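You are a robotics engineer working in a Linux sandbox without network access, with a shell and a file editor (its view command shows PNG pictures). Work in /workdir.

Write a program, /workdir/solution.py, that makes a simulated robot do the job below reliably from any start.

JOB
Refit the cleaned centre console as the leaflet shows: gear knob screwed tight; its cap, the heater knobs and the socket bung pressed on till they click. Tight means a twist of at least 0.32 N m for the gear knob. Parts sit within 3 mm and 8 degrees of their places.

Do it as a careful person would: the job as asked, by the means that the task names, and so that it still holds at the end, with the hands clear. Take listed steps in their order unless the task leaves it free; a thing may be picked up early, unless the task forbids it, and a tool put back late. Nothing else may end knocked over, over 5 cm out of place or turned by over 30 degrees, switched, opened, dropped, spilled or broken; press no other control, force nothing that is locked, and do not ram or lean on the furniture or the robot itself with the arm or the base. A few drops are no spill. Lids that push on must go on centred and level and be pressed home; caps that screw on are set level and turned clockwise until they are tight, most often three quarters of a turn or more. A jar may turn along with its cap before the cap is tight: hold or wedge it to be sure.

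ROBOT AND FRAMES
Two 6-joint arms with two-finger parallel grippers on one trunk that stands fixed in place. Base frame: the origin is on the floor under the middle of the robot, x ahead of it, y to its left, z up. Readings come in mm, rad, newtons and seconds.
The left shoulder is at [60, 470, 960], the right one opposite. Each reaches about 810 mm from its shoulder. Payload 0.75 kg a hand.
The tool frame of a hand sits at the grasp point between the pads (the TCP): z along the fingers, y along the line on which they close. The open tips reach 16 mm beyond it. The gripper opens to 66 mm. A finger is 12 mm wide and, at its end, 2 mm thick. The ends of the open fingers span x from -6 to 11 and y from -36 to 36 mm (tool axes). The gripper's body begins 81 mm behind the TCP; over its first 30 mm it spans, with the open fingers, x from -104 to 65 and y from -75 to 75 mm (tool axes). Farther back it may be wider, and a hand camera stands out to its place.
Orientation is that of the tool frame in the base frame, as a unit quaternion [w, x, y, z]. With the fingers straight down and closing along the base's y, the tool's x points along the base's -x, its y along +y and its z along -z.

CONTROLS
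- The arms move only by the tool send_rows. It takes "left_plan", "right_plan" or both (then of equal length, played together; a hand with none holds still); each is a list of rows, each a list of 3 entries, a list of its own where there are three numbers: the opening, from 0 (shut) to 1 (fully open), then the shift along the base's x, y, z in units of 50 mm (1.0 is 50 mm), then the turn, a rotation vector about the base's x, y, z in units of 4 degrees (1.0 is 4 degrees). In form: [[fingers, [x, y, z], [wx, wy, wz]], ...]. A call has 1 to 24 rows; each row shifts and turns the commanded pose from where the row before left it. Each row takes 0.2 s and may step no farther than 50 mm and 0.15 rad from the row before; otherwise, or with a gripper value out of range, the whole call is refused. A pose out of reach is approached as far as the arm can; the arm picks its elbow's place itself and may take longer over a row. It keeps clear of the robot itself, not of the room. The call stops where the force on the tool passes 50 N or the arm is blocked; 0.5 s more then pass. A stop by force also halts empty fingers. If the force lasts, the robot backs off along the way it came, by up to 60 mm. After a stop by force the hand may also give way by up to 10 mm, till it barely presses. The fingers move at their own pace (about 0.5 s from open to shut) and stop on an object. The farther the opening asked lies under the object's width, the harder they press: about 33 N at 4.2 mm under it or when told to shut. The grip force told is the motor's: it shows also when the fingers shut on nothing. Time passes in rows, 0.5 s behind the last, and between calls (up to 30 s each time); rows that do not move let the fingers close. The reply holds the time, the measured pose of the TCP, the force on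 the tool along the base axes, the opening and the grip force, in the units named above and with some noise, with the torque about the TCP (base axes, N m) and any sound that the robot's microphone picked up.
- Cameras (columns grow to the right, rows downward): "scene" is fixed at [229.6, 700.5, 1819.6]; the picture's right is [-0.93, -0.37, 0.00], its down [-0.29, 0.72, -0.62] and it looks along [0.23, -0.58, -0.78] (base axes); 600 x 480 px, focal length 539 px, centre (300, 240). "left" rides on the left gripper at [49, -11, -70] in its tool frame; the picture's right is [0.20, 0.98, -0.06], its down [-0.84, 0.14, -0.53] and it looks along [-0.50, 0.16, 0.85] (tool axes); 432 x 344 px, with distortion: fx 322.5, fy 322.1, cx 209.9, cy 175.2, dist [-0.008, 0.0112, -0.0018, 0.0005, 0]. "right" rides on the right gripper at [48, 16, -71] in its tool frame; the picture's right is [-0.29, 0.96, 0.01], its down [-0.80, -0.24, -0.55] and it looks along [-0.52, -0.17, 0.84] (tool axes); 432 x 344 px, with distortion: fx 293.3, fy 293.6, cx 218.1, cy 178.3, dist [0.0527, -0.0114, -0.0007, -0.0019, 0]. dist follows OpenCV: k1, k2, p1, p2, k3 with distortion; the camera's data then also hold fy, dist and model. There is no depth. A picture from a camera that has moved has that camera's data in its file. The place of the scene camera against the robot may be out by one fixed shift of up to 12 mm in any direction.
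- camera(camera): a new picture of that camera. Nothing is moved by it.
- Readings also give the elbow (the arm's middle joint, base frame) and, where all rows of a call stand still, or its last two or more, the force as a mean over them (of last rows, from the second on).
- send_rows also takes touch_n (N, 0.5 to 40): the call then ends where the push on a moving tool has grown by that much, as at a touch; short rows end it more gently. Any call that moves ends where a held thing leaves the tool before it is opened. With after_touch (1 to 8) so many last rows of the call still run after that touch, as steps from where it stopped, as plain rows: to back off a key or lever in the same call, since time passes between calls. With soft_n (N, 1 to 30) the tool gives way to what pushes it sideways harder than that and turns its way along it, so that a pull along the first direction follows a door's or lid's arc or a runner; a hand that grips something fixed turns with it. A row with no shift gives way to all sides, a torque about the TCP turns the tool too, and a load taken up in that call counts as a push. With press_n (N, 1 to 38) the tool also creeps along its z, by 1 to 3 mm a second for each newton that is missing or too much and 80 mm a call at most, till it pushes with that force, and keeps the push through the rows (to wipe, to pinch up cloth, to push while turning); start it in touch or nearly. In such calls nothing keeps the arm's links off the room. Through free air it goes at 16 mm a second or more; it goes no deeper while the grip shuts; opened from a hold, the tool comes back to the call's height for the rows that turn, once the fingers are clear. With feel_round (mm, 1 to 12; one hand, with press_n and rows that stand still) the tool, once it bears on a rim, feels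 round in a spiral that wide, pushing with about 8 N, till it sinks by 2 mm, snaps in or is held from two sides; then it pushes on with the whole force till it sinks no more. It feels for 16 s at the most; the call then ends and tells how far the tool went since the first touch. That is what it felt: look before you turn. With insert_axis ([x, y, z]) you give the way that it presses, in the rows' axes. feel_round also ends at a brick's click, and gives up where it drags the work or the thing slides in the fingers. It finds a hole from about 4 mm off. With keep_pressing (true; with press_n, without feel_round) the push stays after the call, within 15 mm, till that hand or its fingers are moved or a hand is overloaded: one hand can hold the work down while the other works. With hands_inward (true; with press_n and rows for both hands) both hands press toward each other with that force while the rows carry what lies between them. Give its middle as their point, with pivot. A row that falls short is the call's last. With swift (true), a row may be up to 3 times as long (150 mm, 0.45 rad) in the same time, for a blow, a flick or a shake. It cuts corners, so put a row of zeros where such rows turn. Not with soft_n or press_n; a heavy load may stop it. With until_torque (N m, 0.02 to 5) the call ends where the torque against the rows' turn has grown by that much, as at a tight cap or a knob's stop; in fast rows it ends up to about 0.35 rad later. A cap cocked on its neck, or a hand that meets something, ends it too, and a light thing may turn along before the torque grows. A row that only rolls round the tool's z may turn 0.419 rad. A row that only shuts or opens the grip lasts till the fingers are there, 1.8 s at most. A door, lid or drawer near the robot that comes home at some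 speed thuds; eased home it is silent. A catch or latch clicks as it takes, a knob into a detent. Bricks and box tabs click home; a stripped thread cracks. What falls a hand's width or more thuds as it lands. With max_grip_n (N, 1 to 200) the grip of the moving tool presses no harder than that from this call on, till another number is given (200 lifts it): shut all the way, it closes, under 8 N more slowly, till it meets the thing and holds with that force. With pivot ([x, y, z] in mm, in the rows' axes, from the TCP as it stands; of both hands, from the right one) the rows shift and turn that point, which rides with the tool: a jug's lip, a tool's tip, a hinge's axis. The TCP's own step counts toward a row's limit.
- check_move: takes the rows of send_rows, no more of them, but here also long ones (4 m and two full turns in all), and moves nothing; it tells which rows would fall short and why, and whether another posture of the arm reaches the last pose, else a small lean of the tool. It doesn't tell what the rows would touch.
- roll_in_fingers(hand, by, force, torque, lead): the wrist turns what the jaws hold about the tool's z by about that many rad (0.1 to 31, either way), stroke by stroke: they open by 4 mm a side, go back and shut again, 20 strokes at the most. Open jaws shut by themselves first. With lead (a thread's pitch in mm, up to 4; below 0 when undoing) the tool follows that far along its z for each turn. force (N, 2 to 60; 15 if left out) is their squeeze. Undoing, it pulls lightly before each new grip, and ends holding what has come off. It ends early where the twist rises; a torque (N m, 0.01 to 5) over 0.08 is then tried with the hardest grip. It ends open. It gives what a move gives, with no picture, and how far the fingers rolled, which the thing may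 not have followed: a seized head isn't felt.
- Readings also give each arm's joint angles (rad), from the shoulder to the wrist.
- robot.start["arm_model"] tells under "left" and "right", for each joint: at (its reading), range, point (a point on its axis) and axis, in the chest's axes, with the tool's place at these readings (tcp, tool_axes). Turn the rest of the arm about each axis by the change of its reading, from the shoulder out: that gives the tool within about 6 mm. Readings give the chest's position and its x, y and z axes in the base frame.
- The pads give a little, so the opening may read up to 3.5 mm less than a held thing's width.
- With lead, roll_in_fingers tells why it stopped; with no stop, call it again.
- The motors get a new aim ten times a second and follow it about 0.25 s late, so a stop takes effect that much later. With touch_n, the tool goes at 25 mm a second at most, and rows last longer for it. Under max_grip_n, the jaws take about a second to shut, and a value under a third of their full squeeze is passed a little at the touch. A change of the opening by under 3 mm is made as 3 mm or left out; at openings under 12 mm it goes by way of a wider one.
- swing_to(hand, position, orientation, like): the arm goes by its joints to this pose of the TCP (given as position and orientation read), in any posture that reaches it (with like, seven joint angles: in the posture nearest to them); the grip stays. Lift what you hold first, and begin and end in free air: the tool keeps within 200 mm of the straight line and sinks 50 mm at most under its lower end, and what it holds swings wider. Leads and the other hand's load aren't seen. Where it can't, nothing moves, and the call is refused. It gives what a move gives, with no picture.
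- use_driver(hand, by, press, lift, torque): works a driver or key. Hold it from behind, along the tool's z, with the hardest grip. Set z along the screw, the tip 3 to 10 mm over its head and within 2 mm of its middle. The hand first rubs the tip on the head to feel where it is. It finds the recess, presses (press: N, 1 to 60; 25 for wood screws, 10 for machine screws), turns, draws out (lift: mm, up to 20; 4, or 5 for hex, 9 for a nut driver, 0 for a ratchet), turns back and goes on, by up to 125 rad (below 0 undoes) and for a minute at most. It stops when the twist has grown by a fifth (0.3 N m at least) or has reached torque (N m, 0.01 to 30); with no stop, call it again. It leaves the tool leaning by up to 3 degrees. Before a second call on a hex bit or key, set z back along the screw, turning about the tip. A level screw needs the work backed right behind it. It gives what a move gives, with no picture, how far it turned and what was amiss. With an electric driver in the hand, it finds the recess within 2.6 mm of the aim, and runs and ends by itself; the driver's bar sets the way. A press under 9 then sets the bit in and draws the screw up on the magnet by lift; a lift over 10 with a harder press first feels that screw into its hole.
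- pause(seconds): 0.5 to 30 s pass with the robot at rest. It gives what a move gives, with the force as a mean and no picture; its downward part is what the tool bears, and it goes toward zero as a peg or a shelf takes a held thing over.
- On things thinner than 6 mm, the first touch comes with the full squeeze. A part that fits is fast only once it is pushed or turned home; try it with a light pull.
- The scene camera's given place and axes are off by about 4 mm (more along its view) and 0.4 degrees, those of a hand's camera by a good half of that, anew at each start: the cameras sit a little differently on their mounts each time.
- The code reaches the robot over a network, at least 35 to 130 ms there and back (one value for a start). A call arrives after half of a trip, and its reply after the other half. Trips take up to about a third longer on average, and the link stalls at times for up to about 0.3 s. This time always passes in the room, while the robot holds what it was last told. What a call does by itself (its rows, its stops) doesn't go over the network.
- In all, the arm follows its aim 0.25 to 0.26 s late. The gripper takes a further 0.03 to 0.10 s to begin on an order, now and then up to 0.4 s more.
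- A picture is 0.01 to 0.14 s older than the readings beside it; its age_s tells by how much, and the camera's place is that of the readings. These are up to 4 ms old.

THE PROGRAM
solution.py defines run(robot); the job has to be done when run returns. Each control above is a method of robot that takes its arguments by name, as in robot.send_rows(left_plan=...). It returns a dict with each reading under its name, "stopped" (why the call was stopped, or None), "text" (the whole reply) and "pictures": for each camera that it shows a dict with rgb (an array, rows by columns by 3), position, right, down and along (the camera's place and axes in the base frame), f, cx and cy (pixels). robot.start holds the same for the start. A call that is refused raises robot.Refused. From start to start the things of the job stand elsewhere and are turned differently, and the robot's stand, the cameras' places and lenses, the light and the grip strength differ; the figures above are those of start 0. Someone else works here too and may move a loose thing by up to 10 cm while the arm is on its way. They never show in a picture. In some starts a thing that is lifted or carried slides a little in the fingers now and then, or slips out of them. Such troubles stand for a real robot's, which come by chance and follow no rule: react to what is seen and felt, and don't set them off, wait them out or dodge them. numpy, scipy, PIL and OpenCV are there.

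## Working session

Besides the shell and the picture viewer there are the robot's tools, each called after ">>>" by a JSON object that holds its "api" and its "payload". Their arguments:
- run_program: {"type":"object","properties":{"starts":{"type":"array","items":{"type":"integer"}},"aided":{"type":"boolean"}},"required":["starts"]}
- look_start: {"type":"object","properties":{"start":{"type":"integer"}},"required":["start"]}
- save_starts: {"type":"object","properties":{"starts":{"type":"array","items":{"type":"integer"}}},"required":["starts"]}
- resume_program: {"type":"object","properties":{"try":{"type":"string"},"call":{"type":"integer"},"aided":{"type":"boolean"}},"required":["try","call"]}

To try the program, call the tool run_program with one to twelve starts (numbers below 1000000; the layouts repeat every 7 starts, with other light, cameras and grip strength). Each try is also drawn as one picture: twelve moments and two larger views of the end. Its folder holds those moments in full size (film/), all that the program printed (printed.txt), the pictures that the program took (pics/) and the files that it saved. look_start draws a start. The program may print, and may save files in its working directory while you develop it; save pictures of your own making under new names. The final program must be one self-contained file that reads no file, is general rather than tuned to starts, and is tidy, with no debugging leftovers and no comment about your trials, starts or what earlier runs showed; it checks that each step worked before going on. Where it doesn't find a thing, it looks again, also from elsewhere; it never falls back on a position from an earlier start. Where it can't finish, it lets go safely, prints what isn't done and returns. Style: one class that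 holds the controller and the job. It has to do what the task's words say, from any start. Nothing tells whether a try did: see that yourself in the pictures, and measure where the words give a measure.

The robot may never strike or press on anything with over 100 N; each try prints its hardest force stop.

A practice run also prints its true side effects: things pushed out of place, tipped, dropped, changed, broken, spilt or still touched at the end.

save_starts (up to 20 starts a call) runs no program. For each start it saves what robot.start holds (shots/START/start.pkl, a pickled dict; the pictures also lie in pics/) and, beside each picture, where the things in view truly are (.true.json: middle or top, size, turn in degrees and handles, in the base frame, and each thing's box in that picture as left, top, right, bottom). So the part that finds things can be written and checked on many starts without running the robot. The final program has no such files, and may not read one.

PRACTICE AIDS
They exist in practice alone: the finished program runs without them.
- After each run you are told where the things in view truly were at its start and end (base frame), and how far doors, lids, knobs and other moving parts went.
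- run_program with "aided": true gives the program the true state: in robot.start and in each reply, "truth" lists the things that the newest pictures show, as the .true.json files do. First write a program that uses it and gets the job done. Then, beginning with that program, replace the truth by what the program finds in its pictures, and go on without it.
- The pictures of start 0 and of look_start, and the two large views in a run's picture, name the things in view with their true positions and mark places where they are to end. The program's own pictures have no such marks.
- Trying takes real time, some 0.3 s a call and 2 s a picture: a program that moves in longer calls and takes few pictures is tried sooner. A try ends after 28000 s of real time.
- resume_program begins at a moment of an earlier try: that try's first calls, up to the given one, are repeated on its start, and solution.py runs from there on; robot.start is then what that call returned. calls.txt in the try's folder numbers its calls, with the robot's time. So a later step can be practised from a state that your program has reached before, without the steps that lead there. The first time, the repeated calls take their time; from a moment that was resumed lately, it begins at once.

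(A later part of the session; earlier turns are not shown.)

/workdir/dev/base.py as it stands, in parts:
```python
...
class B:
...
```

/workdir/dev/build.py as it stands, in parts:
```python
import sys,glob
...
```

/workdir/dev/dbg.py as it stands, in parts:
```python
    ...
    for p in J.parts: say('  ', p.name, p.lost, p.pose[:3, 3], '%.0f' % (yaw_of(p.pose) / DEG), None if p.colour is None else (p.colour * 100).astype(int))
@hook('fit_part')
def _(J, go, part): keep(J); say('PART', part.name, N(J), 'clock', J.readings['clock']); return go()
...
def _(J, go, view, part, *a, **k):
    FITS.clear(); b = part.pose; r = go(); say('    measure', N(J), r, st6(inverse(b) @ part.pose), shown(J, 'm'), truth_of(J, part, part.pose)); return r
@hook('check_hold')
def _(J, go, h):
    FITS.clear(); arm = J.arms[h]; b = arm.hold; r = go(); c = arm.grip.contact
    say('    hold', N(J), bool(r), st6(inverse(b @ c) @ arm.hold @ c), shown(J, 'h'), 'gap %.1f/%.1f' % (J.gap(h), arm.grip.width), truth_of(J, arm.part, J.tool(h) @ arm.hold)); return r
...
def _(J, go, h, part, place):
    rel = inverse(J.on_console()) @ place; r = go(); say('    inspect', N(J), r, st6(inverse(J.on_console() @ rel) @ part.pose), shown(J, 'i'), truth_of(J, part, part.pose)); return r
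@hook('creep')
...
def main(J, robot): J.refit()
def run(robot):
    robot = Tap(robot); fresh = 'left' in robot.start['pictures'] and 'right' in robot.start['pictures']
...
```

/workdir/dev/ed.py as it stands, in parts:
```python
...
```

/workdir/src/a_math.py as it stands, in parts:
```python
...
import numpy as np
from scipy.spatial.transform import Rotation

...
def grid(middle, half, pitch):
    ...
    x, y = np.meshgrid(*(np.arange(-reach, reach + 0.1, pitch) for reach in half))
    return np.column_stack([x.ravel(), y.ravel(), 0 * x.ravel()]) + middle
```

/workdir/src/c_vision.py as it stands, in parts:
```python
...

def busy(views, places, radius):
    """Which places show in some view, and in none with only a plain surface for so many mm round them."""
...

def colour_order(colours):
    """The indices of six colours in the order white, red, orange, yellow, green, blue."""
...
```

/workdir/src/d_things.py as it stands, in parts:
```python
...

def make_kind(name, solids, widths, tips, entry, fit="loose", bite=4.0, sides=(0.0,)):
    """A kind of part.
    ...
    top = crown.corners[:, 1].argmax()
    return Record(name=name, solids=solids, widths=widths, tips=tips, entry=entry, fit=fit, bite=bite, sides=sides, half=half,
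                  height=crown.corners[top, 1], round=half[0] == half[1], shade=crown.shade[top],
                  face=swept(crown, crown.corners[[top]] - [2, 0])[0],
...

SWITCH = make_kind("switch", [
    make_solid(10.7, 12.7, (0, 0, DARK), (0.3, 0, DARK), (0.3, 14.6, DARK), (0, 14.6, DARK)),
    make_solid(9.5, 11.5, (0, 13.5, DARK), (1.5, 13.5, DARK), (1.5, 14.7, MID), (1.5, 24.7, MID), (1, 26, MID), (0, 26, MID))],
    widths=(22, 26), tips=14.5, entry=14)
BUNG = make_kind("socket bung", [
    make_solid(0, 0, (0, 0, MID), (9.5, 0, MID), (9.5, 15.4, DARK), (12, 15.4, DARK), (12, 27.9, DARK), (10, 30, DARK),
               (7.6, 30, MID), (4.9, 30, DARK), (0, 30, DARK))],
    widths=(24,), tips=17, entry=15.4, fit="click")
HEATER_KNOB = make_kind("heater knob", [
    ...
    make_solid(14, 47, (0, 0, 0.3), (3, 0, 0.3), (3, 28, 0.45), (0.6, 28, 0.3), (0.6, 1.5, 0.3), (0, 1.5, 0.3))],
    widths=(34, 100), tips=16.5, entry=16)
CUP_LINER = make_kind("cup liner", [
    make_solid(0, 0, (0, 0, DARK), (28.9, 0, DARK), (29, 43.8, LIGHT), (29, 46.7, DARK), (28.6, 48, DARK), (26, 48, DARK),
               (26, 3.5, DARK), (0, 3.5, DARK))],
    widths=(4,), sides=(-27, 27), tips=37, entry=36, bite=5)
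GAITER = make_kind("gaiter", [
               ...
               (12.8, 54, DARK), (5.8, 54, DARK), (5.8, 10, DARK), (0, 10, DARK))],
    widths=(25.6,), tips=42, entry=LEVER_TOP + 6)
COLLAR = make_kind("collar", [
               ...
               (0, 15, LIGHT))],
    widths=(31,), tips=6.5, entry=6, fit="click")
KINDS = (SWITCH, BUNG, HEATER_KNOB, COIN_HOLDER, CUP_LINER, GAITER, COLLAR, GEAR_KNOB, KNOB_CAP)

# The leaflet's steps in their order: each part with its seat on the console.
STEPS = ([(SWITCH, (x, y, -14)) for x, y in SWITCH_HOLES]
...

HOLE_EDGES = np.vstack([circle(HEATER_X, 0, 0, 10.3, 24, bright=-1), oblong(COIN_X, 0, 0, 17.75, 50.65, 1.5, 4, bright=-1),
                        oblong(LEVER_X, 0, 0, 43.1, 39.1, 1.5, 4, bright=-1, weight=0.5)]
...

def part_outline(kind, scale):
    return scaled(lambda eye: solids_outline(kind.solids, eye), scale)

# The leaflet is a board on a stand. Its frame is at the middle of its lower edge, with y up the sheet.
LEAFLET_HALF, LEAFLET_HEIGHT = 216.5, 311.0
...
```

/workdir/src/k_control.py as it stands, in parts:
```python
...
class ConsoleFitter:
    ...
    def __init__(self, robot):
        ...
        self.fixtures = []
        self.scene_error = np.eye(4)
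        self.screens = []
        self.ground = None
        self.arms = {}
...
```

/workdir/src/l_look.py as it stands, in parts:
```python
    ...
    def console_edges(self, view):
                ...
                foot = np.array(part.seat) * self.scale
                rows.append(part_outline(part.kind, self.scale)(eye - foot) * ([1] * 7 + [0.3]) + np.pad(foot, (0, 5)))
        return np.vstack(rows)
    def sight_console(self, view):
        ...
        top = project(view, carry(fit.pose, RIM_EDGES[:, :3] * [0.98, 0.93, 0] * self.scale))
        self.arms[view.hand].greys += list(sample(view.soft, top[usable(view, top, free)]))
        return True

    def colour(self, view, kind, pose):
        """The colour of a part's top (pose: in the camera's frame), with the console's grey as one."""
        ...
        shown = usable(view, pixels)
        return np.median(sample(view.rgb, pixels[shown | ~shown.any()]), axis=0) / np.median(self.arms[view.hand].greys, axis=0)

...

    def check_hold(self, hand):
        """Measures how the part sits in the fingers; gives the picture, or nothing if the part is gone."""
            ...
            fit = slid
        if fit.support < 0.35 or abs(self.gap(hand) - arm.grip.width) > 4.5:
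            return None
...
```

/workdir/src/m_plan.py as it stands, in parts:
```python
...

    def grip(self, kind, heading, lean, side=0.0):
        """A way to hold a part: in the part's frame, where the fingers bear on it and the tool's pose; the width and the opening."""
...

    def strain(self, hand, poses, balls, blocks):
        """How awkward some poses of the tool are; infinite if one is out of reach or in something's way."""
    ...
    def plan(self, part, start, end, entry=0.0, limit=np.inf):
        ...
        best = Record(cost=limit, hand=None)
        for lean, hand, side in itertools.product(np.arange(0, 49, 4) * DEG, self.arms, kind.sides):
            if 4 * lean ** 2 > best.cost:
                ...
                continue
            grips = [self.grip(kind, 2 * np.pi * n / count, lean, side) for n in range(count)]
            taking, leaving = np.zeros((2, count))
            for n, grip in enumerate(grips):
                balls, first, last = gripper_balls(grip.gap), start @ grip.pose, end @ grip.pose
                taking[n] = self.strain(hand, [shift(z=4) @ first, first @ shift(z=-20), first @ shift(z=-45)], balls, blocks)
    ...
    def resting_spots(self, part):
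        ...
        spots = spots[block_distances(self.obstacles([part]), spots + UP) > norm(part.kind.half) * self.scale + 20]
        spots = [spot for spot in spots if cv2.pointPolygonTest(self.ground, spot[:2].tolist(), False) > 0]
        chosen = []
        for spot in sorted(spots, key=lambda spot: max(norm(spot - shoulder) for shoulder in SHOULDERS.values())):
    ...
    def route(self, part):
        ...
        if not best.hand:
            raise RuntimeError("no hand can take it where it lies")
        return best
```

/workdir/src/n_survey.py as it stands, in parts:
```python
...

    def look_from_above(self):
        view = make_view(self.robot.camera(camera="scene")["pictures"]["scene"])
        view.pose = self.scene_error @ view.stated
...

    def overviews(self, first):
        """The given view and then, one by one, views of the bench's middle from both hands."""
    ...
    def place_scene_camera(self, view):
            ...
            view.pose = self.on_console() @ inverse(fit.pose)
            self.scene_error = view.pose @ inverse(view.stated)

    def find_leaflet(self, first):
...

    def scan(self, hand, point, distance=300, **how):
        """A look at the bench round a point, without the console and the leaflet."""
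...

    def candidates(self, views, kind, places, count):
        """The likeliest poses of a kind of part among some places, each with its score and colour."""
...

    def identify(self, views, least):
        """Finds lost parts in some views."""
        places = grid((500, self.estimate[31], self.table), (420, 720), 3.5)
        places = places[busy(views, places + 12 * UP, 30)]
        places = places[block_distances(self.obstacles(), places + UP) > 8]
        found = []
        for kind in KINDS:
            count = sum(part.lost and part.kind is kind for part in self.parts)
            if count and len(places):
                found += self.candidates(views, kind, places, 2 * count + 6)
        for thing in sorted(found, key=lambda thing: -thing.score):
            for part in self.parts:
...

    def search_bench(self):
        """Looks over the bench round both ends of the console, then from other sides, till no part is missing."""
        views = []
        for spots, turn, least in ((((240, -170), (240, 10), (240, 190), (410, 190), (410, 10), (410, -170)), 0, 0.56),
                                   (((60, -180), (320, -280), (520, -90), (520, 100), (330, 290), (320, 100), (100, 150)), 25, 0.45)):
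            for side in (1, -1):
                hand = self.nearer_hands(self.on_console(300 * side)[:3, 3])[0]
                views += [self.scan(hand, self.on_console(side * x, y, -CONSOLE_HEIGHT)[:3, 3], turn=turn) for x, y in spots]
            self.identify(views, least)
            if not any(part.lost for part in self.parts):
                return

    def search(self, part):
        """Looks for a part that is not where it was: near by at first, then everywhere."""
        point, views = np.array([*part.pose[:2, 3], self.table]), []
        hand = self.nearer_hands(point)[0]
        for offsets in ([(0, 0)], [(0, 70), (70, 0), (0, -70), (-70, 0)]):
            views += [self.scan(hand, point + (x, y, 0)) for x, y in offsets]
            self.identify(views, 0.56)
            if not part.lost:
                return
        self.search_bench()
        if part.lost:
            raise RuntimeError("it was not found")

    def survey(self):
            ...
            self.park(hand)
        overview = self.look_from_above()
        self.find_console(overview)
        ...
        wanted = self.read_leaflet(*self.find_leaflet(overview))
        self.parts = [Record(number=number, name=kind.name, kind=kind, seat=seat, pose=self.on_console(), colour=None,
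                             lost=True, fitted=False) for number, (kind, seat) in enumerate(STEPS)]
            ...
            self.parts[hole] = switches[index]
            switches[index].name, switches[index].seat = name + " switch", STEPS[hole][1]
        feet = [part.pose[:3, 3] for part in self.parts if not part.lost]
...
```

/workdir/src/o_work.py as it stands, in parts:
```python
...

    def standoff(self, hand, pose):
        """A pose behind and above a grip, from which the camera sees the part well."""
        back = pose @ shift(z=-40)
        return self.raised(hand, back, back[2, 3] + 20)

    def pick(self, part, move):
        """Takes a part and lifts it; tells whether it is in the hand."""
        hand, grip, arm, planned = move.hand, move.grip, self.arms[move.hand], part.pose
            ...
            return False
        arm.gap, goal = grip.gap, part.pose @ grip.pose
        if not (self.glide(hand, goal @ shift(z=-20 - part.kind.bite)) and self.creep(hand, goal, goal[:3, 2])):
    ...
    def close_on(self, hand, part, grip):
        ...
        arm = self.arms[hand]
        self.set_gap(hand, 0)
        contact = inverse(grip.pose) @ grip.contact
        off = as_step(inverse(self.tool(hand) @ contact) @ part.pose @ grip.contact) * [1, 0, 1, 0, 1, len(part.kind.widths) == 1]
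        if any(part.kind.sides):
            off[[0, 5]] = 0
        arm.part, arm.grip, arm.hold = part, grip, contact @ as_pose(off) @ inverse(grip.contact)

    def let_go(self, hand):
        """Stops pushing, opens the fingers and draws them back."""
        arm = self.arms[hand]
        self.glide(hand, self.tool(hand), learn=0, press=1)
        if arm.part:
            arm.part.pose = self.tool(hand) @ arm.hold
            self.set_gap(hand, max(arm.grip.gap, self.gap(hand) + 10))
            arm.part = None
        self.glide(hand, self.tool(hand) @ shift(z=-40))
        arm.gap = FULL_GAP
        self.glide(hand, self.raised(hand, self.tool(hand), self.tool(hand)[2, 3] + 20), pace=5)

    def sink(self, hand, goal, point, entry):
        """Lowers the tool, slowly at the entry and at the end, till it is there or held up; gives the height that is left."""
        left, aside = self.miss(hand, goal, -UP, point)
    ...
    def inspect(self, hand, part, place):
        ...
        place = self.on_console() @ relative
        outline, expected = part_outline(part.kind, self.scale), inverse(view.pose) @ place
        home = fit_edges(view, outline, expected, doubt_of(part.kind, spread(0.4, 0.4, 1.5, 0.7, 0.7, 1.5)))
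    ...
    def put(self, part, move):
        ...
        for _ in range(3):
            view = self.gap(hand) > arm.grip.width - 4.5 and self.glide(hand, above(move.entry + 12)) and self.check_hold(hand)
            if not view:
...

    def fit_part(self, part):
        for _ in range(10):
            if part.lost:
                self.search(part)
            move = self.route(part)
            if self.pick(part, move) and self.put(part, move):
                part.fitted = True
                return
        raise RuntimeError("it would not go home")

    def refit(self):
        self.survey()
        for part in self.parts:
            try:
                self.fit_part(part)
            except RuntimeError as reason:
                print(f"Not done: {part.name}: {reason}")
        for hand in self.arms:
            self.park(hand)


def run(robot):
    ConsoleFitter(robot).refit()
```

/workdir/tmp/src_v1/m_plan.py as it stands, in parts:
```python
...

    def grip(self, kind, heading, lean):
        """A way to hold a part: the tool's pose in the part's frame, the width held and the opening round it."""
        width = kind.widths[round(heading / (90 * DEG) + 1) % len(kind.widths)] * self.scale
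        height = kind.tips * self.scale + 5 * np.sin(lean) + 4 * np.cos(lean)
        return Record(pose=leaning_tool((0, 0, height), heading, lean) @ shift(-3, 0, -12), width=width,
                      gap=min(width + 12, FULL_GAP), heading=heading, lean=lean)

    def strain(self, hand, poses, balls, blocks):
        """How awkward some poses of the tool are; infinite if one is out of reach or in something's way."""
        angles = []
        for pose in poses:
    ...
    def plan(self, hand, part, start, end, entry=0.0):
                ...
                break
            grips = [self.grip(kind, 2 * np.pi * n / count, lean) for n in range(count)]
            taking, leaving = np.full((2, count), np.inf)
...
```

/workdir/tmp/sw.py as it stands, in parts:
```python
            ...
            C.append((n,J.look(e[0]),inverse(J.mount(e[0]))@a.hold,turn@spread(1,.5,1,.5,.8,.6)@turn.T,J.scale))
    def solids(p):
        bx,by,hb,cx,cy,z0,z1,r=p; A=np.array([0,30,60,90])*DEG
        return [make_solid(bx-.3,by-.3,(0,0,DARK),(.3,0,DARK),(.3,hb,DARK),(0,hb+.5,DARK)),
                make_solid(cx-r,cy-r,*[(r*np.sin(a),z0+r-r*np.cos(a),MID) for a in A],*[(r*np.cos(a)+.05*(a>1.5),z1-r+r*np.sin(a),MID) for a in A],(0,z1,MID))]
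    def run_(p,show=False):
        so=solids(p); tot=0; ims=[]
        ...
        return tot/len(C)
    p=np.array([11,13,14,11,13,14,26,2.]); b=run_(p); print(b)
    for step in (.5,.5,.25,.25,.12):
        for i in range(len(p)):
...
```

View /workdir/tmp/m.png

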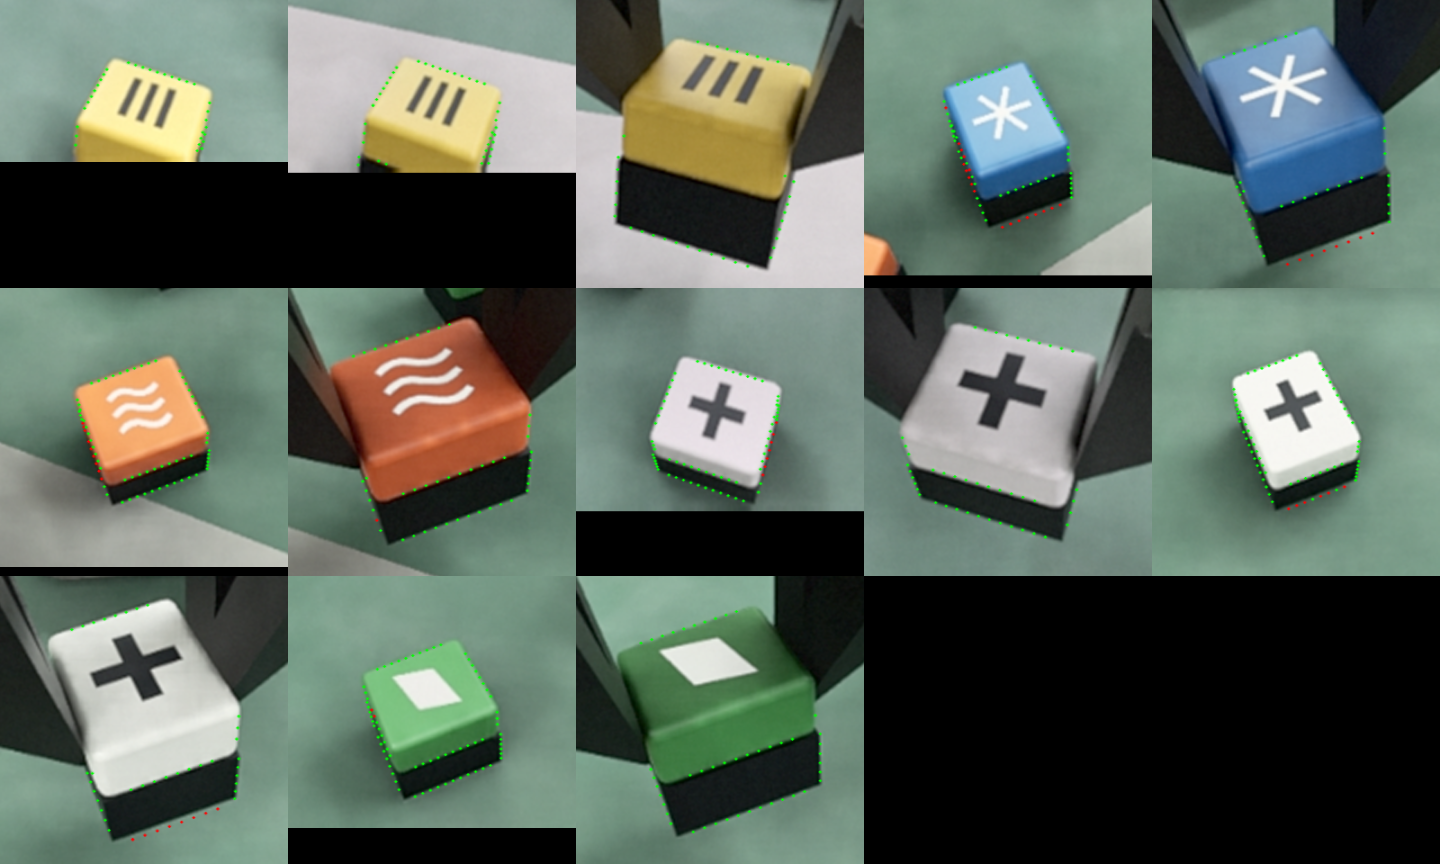

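```bash
cd /workdir && python - <<'E'
import sys; sys.path.insert(0,'dev')
from ed import *
cut('tmp/sw.py','    def solids(p):','    def run_','''    def solids(p):
        d0,d,hb,za,zb,z1,r=p; A=np.array([0,30,60,90])*DEG
        return [make_solid(10,12,(0,0,DARK),(d0,0,DARK),(d,hb,DARK),(0,hb+1.5,DARK)),
                make_solid(11-r,13-r,(0,hb,MID),(r-1+d+za,hb,MID),(r,zb,MID),*[(r*np.cos(a)+.05*(a>1.5),z1-r+r*np.sin(a),MID) for a in A],(0,z1,MID))]
''')
sub('tmp/sw.py','[11,13,14,11,13,14,26,2.]','[.6,.6,14.2,0,15.6,26,2.1]')
sub('tmp/sw.py','(.5,.5,.25,.25,.12)','(.2,.2,.1,.1)')
E
python tmp/sw.py
```

```text
0.7560835354334293
[ 0.6  0.6 14.2  0.  15.2 26.   2.1] 0.7597099370663728
[ 0.6  0.6 14.2  0.  15.2 26.   2.1] 0.7597099370663728
[ 0.6  0.6 14.2  0.  15.2 25.9  2. ] 0.7625573420886428
[ 0.6  0.5 14.   0.  15.2 25.8  1.9] 0.7698275131194143
92 0.99 [ 0.68  0.11  0.17 -0.01  0.   -0.55]
113 0.92 [ 0.12  0.12  0.13 -0.   -0.    0.82]
123 0.82 [ 0.62 -0.37  0.37 -0.2  -0.2   0.12]
148 0.76 [-0.25 -0.06 -0.07  0.04  0.05  0.41]
158 0.84 [-0.04  0.35 -0.34  0.04  0.1   0.06]
286 0.84 [-0.13  0.13  0.2   0.01 -0.03  0.64]
293 0.84 [-0.5   0.02 -0.17 -0.01  0.15  0.14]
319 0.80 [ 0.06  0.09  0.56 -0.01  0.05 -0.05]
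332 0.86 [ 0.09 -0.21  0.62 -0.11 -0.27  0.11]
354 0.87 [-0.16 -0.47  0.67 -0.02  0.04 -0.43]
364 0.81 [-0.14 -0.09  0.71  0.1   0.08 -0.02]
675 0.81 [-0.35  0.61 -0.09  0.03  0.01 -0.46]
688 0.84 [-0.67  0.03 -0.33  0.03 -0.02  0.07]
```

View /workdir/tmp/m.png

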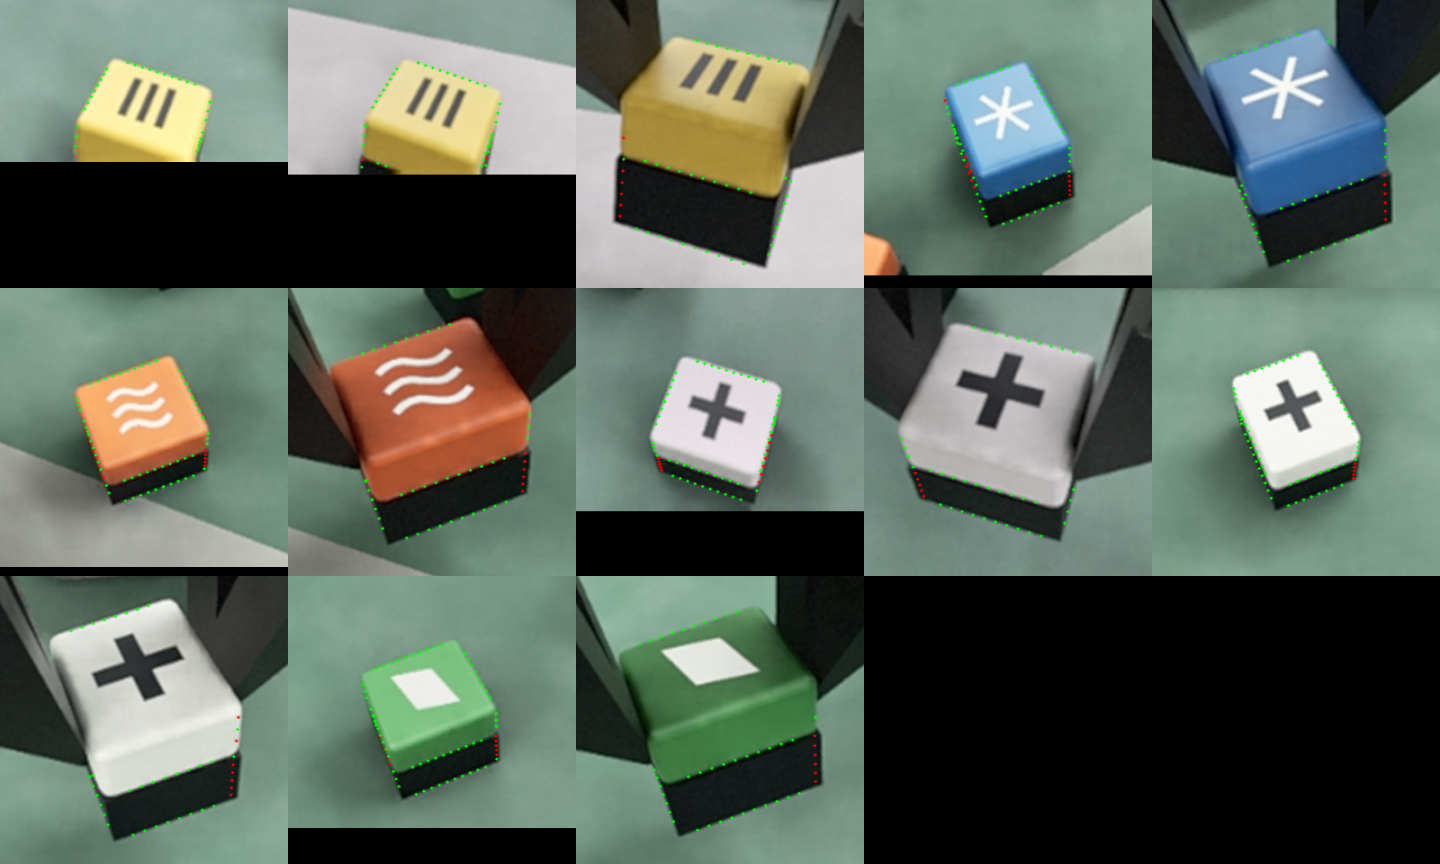

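```bash
cd /workdir && python - <<'E'
import sys; sys.path.insert(0,'dev')
from ed import *
cut('tmp/sw.py','    def solids(p):','    def run_','''    def solids(p):
        z0,d,hb,za,zb,z1,r=p; A=np.array([0,30,60,90])*DEG
        return [make_solid(9.9+d,11.9+d,(0,z0,DARK),(.1,z0,DARK),(.1,hb,DARK),(0,hb+.2,DARK)),
                make_solid(11-r,13-r,(0,za,MID),(r*.8,za,MID),(r,zb,MID),*[(r*np.cos(a)+.05*(a>1.5),z1-r+r*np.sin(a),MID) for a in A],(0,z1,MID))]
''')
sub('tmp/sw.py','[.6,.6,14.2,0,15.6,26,2.1]','[.8,1,13.8,14.4,15.5,26,2.1]')
E
python tmp/sw.py
```

```text
0.8652917666562152
[ 1.2  1.  14.4 14.4 15.1 26.2  2.1] 0.8901953283971924
[ 1.2  1.  14.4 14.4 15.1 26.2  2.1] 0.8901953283971924
[ 1.2  1.  14.3 14.5 15.2 26.2  2. ] 0.8933783227541239
[ 1.3  1.  14.3 14.6 15.2 26.2  2. ] 0.8959241359683247
92 0.97 [ 0.42  0.08  0.08  0.    0.   -0.41]
113 0.97 [-0.13  0.01  0.04 -0.04 -0.01  0.43]
123 0.96 [ 0.17 -0.14  0.21 -0.14 -0.16  0.23]
148 0.85 [ 0.09 -0.04 -0.43 -0.   -0.03  0.2 ]
158 0.99 [ 0.18  0.1  -0.56 -0.13 -0.13  0.01]
286 0.90 [-0.21  0.15 -0.1   0.02 -0.01  0.57]
293 0.98 [-0.42  0.09 -0.44  0.05  0.07  0.16]
319 0.87 [ 0.09  0.12  0.67 -0.01  0.02 -0.04]
332 0.99 [ 0.21  0.01  0.2  -0.06 -0.22  0.1 ]
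354 0.97 [-0.16 -0.42  0.48  0.    0.07 -0.07]
364 0.99 [ 0.14 -0.29  0.61  0.03  0.03 -0.01]
675 0.94 [-0.15  0.28  0.04 -0.02 -0.01  0.63]
688 0.97 [-0.34  0.27 -0.51  0.13 -0.19  0.06]
```

```bash
cd /workdir && python - <<'E'
import sys; sys.path.insert(0,'dev')
from ed import *
cut('src/d_things.py','SWITCH = make_kind(','BUNG = ','''SWITCH = make_kind("switch", [
    make_solid(10.9, 12.9, (0, CHAMFER, DARK), (0.1, CHAMFER, DARK), (0.1, 14.3, DARK), (0, 14.5, DARK)),
    make_solid(9, 11, (0, 14.5, MID), (1.6, 14.5, MID), (2, 15.2, MID), (2, 24.1, MID), (1.73, 25.1, MID), (1, 25.83, MID),
               (0.05, 26.1, MID), (0, 26.1, MID))],
    widths=(22, 26), tips=14.5, entry=14)
''')
E
python dev/build.py dev/dbg.py; cat > tmp/sv.py <<'E'
import sys,os; sys.path.insert(0,'/workdir/dev')
from rep import *
R=Replay('018_start1'); J=R.at(86); true=[(p.name,p.pose[:3,3].copy()) for p in J.parts]
cams=[n for n in range(30,87) if R.log[n][0]=='camera']; print(cams)
views=[]
for n in cams[1:]:
    K,v=R.view(n); J.look_at=lambda *a,**k:v; views.append(J.scan(v.hand,0))
for p in J.parts: p.lost=True; p.colour=None
@hook('candidates')
def _(J,go,views,kind,*a):
    r=list(go()); print(kind.name,' | '.join('%.2f %s %s'%(t.score,t.pose[:2,3].astype(int),(t.colour*100).astype(int)) for t in sorted(r,key=lambda t:-t.score)[:9 if kind is SWITCH else 4])); return r
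t=time.time(); J.identify(views[:12],.56); print(time.time()-t,[p.name for p in J.parts if p.lost])
mont([v.rgb*(.5+.5*v.free[...,None]) for v in views[:12]],'/workdir/tmp/m.png',4,.8,True)
E
python tmp/sv.py
```

```text
[31, 33, 35, 37, 39, 41, 45, 47, 49, 51, 53, 55, 58, 60, 62, 64, 66, 68, 70, 74, 76, 78, 80, 82, 84, 86]
switch 0.87 [303 288] [148 134 140] | 0.86 [315  90] [ 79 116  84] | 0.81 [216 -21] [82 55 37] | 0.78 [277  18] [ 65  96 132] | 0.76 [253  64] [166 104  63] | 0.68 [229 -73] [97 69 51] | 0.68 [ 234 -100] [86 62 49] | 0.65 [510 131] [48 36 37] | 0.61 [425 137] [39 38 42]
socket bung 0.77 [509 130] [82 42 40] | 0.36 [915 404] [73 68 69] | 0.35 [252  66] [166 104  63] | 0.33 [298 290] [147 133 140]
heater knob 0.84 [427 139] [39 38 42] | 0.80 [443 214] [45 44 49] | 0.50 [254  68] [131  78  58] | 0.47 [316  90] [60 82 66]
coin holder 0.60 [ 618 -520] [89 66 54] | 0.49 [ 222 -219] [33 32 25] | 0.47 [ 246 -174] [35 32 29] | 0.46 [ 230 -244] [71 48 28]
cup liner 0.67 [ 431 -466] [34 35 39] | 0.47 [ 259 -277] [86 61 40] | 0.45 [186  27] [32 32 32] | 0.40 [ 236 -185] [30 32 33]
gaiter 0.86 [ 556 -397] [53 50 51] | 0.34 [878 389] [110 101 104] | 0.30 [874 411] [157 145 149] | 0.29 [ 723 -250] [41 39 40]
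collar 0.80 [594 332] [134 128 136] | 0.55 [446 214] [46 44 49] | 0.52 [356 234] [57 62 61] | 0.51 [ 731 -380] [131 131 135]
gear knob 0.87 [ 728 -245] [47 45 45] | 0.41 [434 219] [47 46 50] | 0.40 [ 374 -354] [38 41 44] | 0.39 [423 144] [57 55 60]
knob cap 0.83 [ 729 -380] [131 132 136] | 0.81 [429 140] [39 38 42] | 0.74 [446 213] [46 44 49] | 0.58 [592 332] [134 128 136]
35.89786434173584 ['cup liner']
```

View /workdir/tmp/m.png

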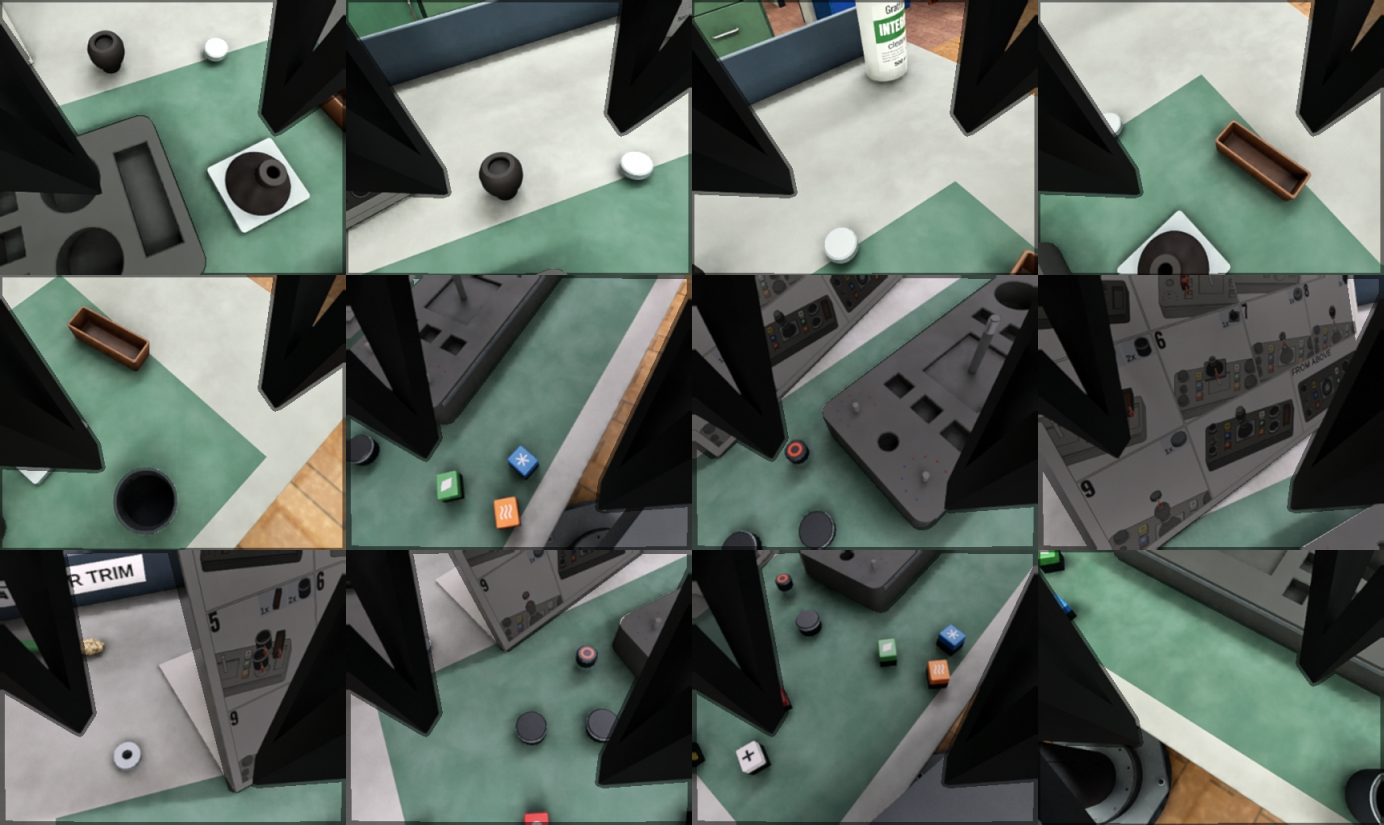

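```bash
cd /workdir && python - <<'E'
import sys; sys.path.insert(0,'dev')
from ed import *
# vision
cut('src/c_vision.py','def busy(','def colour_order','''def margins(view, places, masks):
    """For each mask, how many mm it reaches round each place; nought for those out of view."""
    points = carry(inverse(view.pose), places)
    where, size = cells(view, project(view, points)), points[:, 2] / view.focal[0] * (norm(points, axis=1) < view.range)
    return np.array([cv2.distanceTransform(mask * view.free, cv2.DIST_L2, 3)[where] * size for mask in masks])


def busy(views, places, radius):
    """Which places show in some view, and in all of these have crossing edges within a radius."""
    shown, plain = np.zeros((2, len(places)), bool)
    for view in views:
        free, *calm = margins(view, places, [True, *slope_maps(view, 1)[8:12] < 0.2])
        shown |= free > 0
        plain |= np.maximum(calm[:2], calm[2:]).min(0) > radius
    return shown & ~plain


''')
# kinds
cut('src/d_things.py','def make_kind(','    half = ','''def make_kind(name, solids, widths, tips, sunk=0.0, entry=None, fit="loose", bite=4.0, hollow=False):
    """A kind of part.

    widths: where it is held, across x and y (one if it can be held from any side); tips: height of the
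    fingertips; sunk: how much of it its seat hides; entry: how far above its seat it first meets the console;
    fit: loose, click or screw; bite: how far behind the tips the fingers bear on it; hollow: it would squash
    in a grip, so the fingers spread inside it.
    """
''')
sub('src/d_things.py','''    return Record(name=name, solids=solids, widths=widths, tips=tips, entry=entry, fit=fit, bite=bite, sides=sides, half=half,
                  height=''','''    return Record(name=name, solids=solids, widths=widths, tips=tips, sunk=sunk, entry=entry or sunk, fit=fit, bite=bite,
                  hollow=hollow, half=half, height=''')
sub('src/d_things.py','tips=14.5, entry=14','tips=14.5, sunk=14')
sub('src/d_things.py','entry=15.4','sunk=15.4'); sub('src/d_things.py','entry=16','sunk=16')
sub('src/d_things.py','widths=(4,), sides=(-27, 27), tips=37, entry=36, bite=5','widths=(52,), tips=37, sunk=36, bite=10, hollow=True')
sub('src/d_things.py','tips=42, entry','tips=42, sunk=6, entry'); sub('src/d_things.py','entry=6, fit','sunk=6, fit')
sub('src/d_things.py','(26, 3.5, DARK), (0, 3.5, DARK))]','(26, 5, DARK), (25.5, 4, DARK), (24.5, 3.5, DARK), (0, 3.5, DARK))]')
cut('src/d_things.py','def part_outline(','# The leaflet is a board','''def part_outline(kind, scale, seated=False):
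    def outline(eye):
        edges = solids_outline(kind.solids, eye)
        return edges[edges[:, 2] > kind.sunk + 1] if seated else edges
    return scaled(outline, scale)


''')
cut('src/d_things.py','# The leaflet\'s steps','HOLE_EDGES','''# The leaflet's steps in their order, each with its parts and their seats on the console.
STEPS = ([(SWITCH, x, y, -SWITCH.sunk) for x, y in SWITCH_HOLES[:3]],
         [(SWITCH, x, y, -SWITCH.sunk) for x, y in SWITCH_HOLES[3:]],
         [(BUNG, HEATER_X, 0, -BUNG.sunk)] + [(HEATER_KNOB, HEATER_X, y, 0) for y in (SPINDLE_Y, -SPINDLE_Y)],
         [(CUP_LINER, x, y, -CUP_LINER.sunk) for x, y in CUP_HOLES] + [(COIN_HOLDER, COIN_X, 0, -COIN_HOLDER.sunk)],
         [(GAITER, LEVER_X, 0, -GAITER.sunk)],
         [(COLLAR, LEVER_X, 0, GAITER.height - GAITER.sunk)],
         [(GEAR_KNOB, LEVER_X, 0, THREAD_START)],
         [(KNOB_CAP, LEVER_X, 0, THREAD_START + GEAR_KNOB.height - KNOB_CAP.sunk)])

''')
# plan
cut('src/m_plan.py','    def grip(','    def strain','''    def grip(self, kind, heading, lean):
        """A way to hold a part: where the fingers bear on it and the tool's pose, in the part's frame, and their gaps."""
        width = kind.widths[round(heading / (90 * DEG) + 1) % len(kind.widths)] * self.scale
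        held, loose, firm = (width - 13, width - 29, width + 4) if kind.hollow else (width - 1, min(width + 13, FULL_GAP), 0)
        rise = kind.bite if kind.hollow else 5 * np.sin(lean) + kind.bite * np.cos(lean)
        contact = turn_z(heading) @ shift(z=kind.tips * self.scale + rise)
        return Record(contact=contact, pose=contact @ leaning_tool((0, 0, 0), 0, lean) @ shift(-3, 0, kind.bite - 16),
                      held=held, loose=loose, firm=firm, heading=heading, lean=lean)

''')
sub('src/m_plan.py','for lean, hand, side in itertools.product(np.arange(0, 49, 4) * DEG, self.arms, kind.sides):','for lean, hand in itertools.product(np.arange(0, 49, 4) * DEG, self.arms):')
sub('src/m_plan.py','lean, side) for n','lean) for n')
sub('src/m_plan.py','gripper_balls(grip.gap)','gripper_balls(grip.loose)')
sub('src/m_plan.py','''        spots = [spot for spot in spots if cv2.pointPolygonTest(self.ground, spot[:2].tolist(), False) > 0]
''','''        spots = spots[depth_inside(self.ground, spots) > norm(part.kind.half) * self.scale + 10]
''')
open('src/e_arm.py','a').write('')
sub('src/a_math.py','''    return np.column_stack([x.ravel(), y.ravel(), 0 * x.ravel()]) + middle
''','''    return np.column_stack([x.ravel(), y.ravel(), 0 * x.ravel()]) + middle


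def depth_inside(area, points):
    """How far points lie inside the hull of an area's points, seen from above."""
    sides = ConvexHull(area[:, :2]).equations
    return -(points[:, :2] @ sides[:, :2].T + sides[:, 2]).max(1)
''')
sub('src/a_math.py','from scipy.spatial.transform','from scipy.spatial import ConvexHull\nfrom scipy.spatial.transform')
# look
sub('src/l_look.py','part_outline(part.kind, self.scale)(eye - foot)','part_outline(part.kind, self.scale, True)(eye - foot)')
sub('src/l_look.py','abs(self.gap(hand) - arm.grip.width) > 4.5','not self.holds(hand)')
sub('src/l_look.py','''    def check_hold(''','''    def holds(self, hand):
        return abs(self.gap(hand) - self.arms[hand].grip.held) < 5

    def check_hold(''')
sub('src/k_control.py','''        self.scene_error = np.eye(4)
''','')
sub('src/k_control.py','self.ground = None','self.ground = np.empty((0, 3))')
# survey
cut('src/n_survey.py','    def look_from_above','    def overviews','')
sub('src/n_survey.py','''            self.scene_error = view.pose @ inverse(view.stated)
''','')
sub('src/n_survey.py','self.look_from_above()','make_view(self.robot.camera(camera="scene")["pictures"]["scene"])')
cut('src/n_survey.py','    def scan(','    def candidates','''    def bench_places(self, pitch):
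        """Points of the bench round the console where nothing is known to stand."""
        places = carry(self.on_console(z=-CONSOLE_HEIGHT), grid((0, 40, 0), (560, 300), pitch))
        reach = np.min([norm((places - shoulder)[:, :2], axis=1) for shoulder in SHOULDERS.values()], axis=0)
        return places[(reach < 790) & (places[:, 0] > 220) & (block_distances(self.obstacles(), places + UP) > 8 + pitch / 2)]

    def scan(self, hand, point, distance=300, **how):
        """A look at the bench round a point, without the console and the leaflet; notes where it shows bare bench."""
        view = self.look_at(hand, point, distance, **how)
        view.range = 560
        body = RIM_EDGES[:, :3] * self.scale
        for screen in self.screens + [carry(self.on_console(), np.vstack([body, body - CONSOLE_HEIGHT * self.scale * UP]))]:
            blot(view, view.free, carry(inverse(view.pose), screen), 2)
        red, green, blue = np.moveaxis(view.soft / self.grey(hand), 2, 0)
        places, bare = self.bench_places(10), (green > 0.5) & (green > 0.88 * np.maximum(red, blue))
        self.ground = np.vstack([self.ground, places[margins(view, places, [bare])[0] > 10]])
        return view

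''')
cut('src/n_survey.py','    def identify(','        for thing in sorted','''    def identify(self, views, least):
        """Finds lost parts in some views."""
        bench, found = self.bench_places(3.5), []
        bench = bench[depth_inside(self.ground, bench) > -5]
        for kind in KINDS:
            count = sum(part.lost and part.kind is kind for part in self.parts)
            places = bench[busy(views, bench + kind.height * UP, kind.half.max() + 8)] if count else []
            if len(places):
                found += self.candidates(views, kind, places, 2 * count + 6)
''')
cut('src/n_survey.py','    def search_bench(','    def search(','''    def search_bench(self):
        """Looks over the whole bench round the console, then again from other sides, till no part is missing."""
        views = []
        for turn, least in ((0, 0.6), (30, 0.5)):
            for hand in self.arms:
                unseen = np.array([place for place in self.bench_places(35) if self.nearer_hands(place)[0] == hand])
                while len(unseen):
                    distances = norm(unseen[:, None] - unseen, axis=2)
                    best = np.maximum(120 - distances, 0).sum(1).argmax()
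                    views.append(self.scan(hand, unseen[best], turn=turn))
                    unseen = unseen[(margins(views[-1], unseen + 15 * UP, [True])[0] < 15) & (distances[best] > 60)]
            self.identify(views, least)
            if not any(part.lost for part in self.parts):
                return

''')
sub('src/n_survey.py','self.identify(views, 0.56)','self.identify(views, 0.6)')
cut('src/n_survey.py','        self.parts = [Record(','        self.search_bench()\n        switches','''        self.parts = [Record(step=step, name=kind.name, kind=kind, seat=seat, pose=self.on_console(), colour=None, lost=True,
                             fitted=False) for step, parts in enumerate(STEPS) for kind, *seat in parts]
''')
cut('src/n_survey.py','            switches[index].name, switches','','''            switches[index].name, switches[index].seat[:2] = name + " switch", SWITCH_HOLES[hole]
''')
sub('src/l_look.py','np.median(self.arms[view.hand].greys, axis=0)','self.grey(view.hand)')
sub('src/l_look.py','''    def colour(''','''    def grey(self, hand):
        """The console's colour as a hand's camera shows it."""
        return np.median(self.arms[hand].greys, axis=0)

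    def colour(''')
sub('src/l_look.py','self.arms[view.hand].greys += list(sample(view.soft, top[usable(view, top, free)]))','self.arms[view.hand].greys += sample(view.soft, top[usable(view, top, free)][::4]).tolist()')
# work
cut('src/o_work.py','    def standoff(','    def pick','''    def standoff(self, hand, pose):
        """A pose behind a grip, with room for the open fingers, from which the camera sees the part well."""
        back, balls, blocks = pose @ shift(12, 0, -48), gripper_balls(FULL_GAP), self.obstacles()
        poses = [self.raised(hand, back, back[2, 3] + lift) for lift in (0, 10, 20, 40, 70)]
        return next((pose for pose in poses if self.room(pose, balls, blocks) > 12), poses[-1])

''')
sub('src/o_work.py','arm.gap, goal = grip.gap,','arm.gap, goal = grip.loose,')
sub('src/o_work.py','''        self.set_gap(hand, 0)
        contact =''','''        self.set_gap(hand, grip.firm)
        contact =''')
sub('src/o_work.py','''        if any(part.kind.sides):
            off[[0, 5]] = 0
''','')
cut('src/o_work.py','    def let_go(','    def sink','''    def let_go(self, hand):
        """Stops pushing, frees the part and draws the fingers back."""
        arm = self.arms[hand]
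        self.glide(hand, self.tool(hand), learn=0, press=1)
        pose = self.tool(hand)
        if arm.part:
            arm.part.pose = pose @ arm.hold
            self.set_gap(hand, arm.grip.loose if arm.part.kind.hollow else max(arm.grip.loose, self.gap(hand) + 10))
            arm.part = None
        self.glide(hand, pose @ shift(z=-40))
        arm.gap = FULL_GAP
        self.glide(hand, self.standoff(hand, pose), pace=5)

''')
sub('src/o_work.py','self.gap(hand) > arm.grip.width - 4.5','self.holds(hand)')
sub('src/o_work.py','outline, expected = part_outline(part.kind, self.scale), inverse','outline, expected = part_outline(part.kind, self.scale, True), inverse')
cut('src/o_work.py','    def fit_part(','def run(','''    def fit_part(self, part):
        """Brings a part to its seat, with a few more tries where something goes wrong."""
        for _ in range(7):
            if part.lost:
                self.search(part)
            move = self.route(part)
            if self.pick(part, move) and self.put(part, move):
                part.fitted = True
                return
        raise RuntimeError(f"the {part.name} would not go home")

    def refit(self):
        """Does the leaflet's steps in their order, as far as they can be done."""
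        try:
            self.survey()
            for part in self.parts:
                self.fit_part(part)
        except (RuntimeError, self.robot.Refused) as reason:
            left = [part.name for part in self.parts if not part.fitted] or ["all parts"]
            print(f"Stopped because {reason}. Not fitted: {', '.join(left)}.")
        for hand in self.arms:
            self.park(hand)


''')
sub('src/m_plan.py','"no hand can take it where it lies"','f"no hand can take the {part.name} where it lies"')
sub('src/n_survey.py','"it was not found"','f"the {part.name} was not found"')
sub('dev/dbg.py','arm.grip.width','arm.grip.held')
sub('dev/dbg.py','FITS.clear(); b = part.pose; r = go()','keep(J); FITS.clear(); b = part.pose; r = go()')
sub('dev/dbg.py','FITS.clear(); arm = J.arms[h]; b = arm.hold','keep(J); FITS.clear(); arm = J.arms[h]; b = arm.hold')
sub('dev/dbg.py','    rel = inverse(J.on_console()) @ place; r = go()','    keep(J); rel = inverse(J.on_console()) @ place; r = go()')
sub('dev/dbg.py',"@hook('fit_part')","""@hook('candidates')
def _(J, go, views, kind, places, count):
    r = list(go()); say('    cand', len(views), kind.name, len(places), ' '.join('%.2f' % t.score for t in sorted(r, key=lambda t: -t.score)[:count // 2 - 1])); return r
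@hook('fit_part')""")
E
python dev/build.py dev/dbg.py; cat > tmp/a.py <<'E'
import sys,os; sys.path[:0]=['/workdir/dev','/workdir/tmp']
from sw import *
for tag,n,J,e in cases():
    if tag=='i':
        h,part,place,_=e; rel=inverse(J.on_console())@place; v=J.look(h); ok=J.sight_console(v); place=J.on_console()@rel; o=part_outline(part.kind,J.scale,True); out=''
        for dz in (0,-3,-6):
            ex=inverse(v.pose)@place@shift(z=dz)
            home=fit_edges(v,o,ex,doubt_of(part.kind,spread(.4,.4,1.5,.7,.7,1.5)))
            poses=[inverse(v.pose)@part.pose@as_pose([0,0,0,x,y,0]) for x in (0,-.2,.2) for y in (0,-.2,.2)]
            other=best_fit(v,o,poses,doubt_of(part.kind,spread(3,3,5,8,8,6)),40,4)
            out+=' | %.2f %s'%(home.support,st6(inverse(ex)@home.pose)[:3].round(1))
        print(n,part.name,TRACE[-1][-16:],out,'|| %.2f'%other.support,st6(inverse(place)@v.pose@other.pose).round(1))
E
python tmp/a.py
```

```text
Traceback (most recent call last):
  File "/workdir/dev/build.py", line 4, in <module>
    compile(src,'solution.py','exec')
    ~~~~~~~^^^^^^^^^^^^^^^^^^^^^^^^^^
  File "solution.py", line 497
    hue[white] = -1
                   ^
SyntaxError: invalid syntax
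Traceback (most recent call last):
  File "/workdir/tmp/a.py", line 2, in <module>
    from sw import *
  File "/workdir/tmp/sw.py", line 2, in <module>
    from rep import *
  File "/workdir/dev/rep.py", line 7, in <module>
    from lib import draw, gn
  File "/workdir/dev/lib.py", line 5, in <module>
    for f in sorted(glob.glob('/workdir/src/[a-z]_*.py')): exec(compile(open(f).read(), f, 'exec')) if f[-3:]=='.py' and f.split('/')[-1][0]<'k' else None
                                                                ~~~~~~~^^^^^^^^^^^^^^^^^^^^^^^^^^^
  File "/workdir/src/c_vision.py", line 231
    free, *calm = margins(view, places, [True, *slope_maps(view, 1)[8:12] < 0.2])
                                                                          ^
SyntaxError: invalid syntax
```

```bash
cd /workdir && sed -i 's/\*slope_maps(view, 1)\[8:12\] < 0.2\]/*(slope_maps(view, 1)[8:12] < 0.2)]/' src/c_vision.py && python dev/build.py dev/dbg.py && python tmp/a.py
```

```text
142 yellow switch  sup 0.89 n 281   | 0.95 [-0.  -0.2 -0.8] | 0.94 [ 0.1 -0.1  1.9] | 0.60 [ 0.1 -0.1  1.4] || 0.96 [ 0.5 -0.7 -0.8 -1.1 -2.2 -0.4]
175 blue switch  sup 0.95 n 182   | 0.88 [-0.4  0.1 -0.3] | 0.73 [-0.4 -0.2 -1.4] | 0.74 [-0.3  0.1  0.7] || 0.95 [-0.6  1.4 -2.1  0.7 -0.9 -0.8]
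314 red switch  sup 0.87 n 171   | 0.98 [-0.3 -0.3  0.7] | 0.67 [ 0.1  0.  -0. ] | 0.61 [-0.3 -0.1  1.2] || 0.99 [-1.2 -0.4  0.1  0.2  1.1  0.4]
380 white switch ] sup 0.97 n 90   | 0.99 [ 0.2 -0.   0.4] | 0.77 [0.3 0.2 2.1] | 0.52 [0.2 0.1 0.5] || 0.99 [ 0.5  0.3  0.5  1.1 -0.7 -0.7]
708 green switch  sup 0.86 n 348   | 0.93 [-0.1  0.   0.7] | 0.75 [ 0.   0.1 -0.1] | 0.73 [-0.2  0.1  2.1] || 0.95 [-1.   0.6  0.4  1.5  2.1 -0.7]
1417 socket bung  sup 0.71 n 264   | 0.30 [ 0.2 -0.   0.8] | 0.26 [-0.1 -0.1 -0.7] | 0.26 [0.1 0.  0.9] || 0.94 [2.8 1.7 0.3 0.3 1.  0.2]
1462 heater knob ] sup 0.63 n 64   | 0.88 [ 0.3 -0.   1.4] | 0.80 [0.3 0.3 3.1] | 0.32 [ 0.2 -0.1 -0.2] || 0.91 [ 0.8  0.4  1.3  1.1 -1.1 -0.2]
1499 heater knob  sup 0.86 n 601   | 0.75 [0.3 0.2 2. ] | 0.68 [0.3 0.4 3.4] | 0.25 [ 0.1 -0.  -0. ] || 0.93 [ 1.4  2.  -0.2  2.  -1.1 -0.3]
2219 coin holder ] sup 0.65 n 45   | 0.85 [0.  0.  0.2] | 0.68 [-0.1 -0.  -1. ] | 0.84 [-0.1  0.  -0.2] || 0.96 [ 1.3 -0.4 -1.5 -1.7 -0.2 -0.7]
2257 gaiter  sup 0.72 n 185   | 0.81 [ 0.6 -0.  -0. ] | 0.81 [0.6 0.1 2.6] | 0.81 [0.5 0.3 5.2] || 0.82 [ 0.7  0.1 -0.1  0.   0.1 -0.4]
2299 collar ] sup 0.72 n 76   | 0.64 [-0.  -0.3  0.2] | 0.40 [ 0.  -0.1  0.7] | 0.33 [ 0.  -0.   0.6] || 0.66 [ 1.4 -0.8 -0.4 -0.  -1.6 -0.3]
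2340 knob cap  sup 0.76 n 322   | 0.33 [-0.  -0.  -0.1] | 0.43 [ 0.  -0.  -0.4] | 0.39 [-0.1  0.   0.1] || 0.43 [  1.2 -18.1 -49.3  -8.7  -2.6  -0.6]
```

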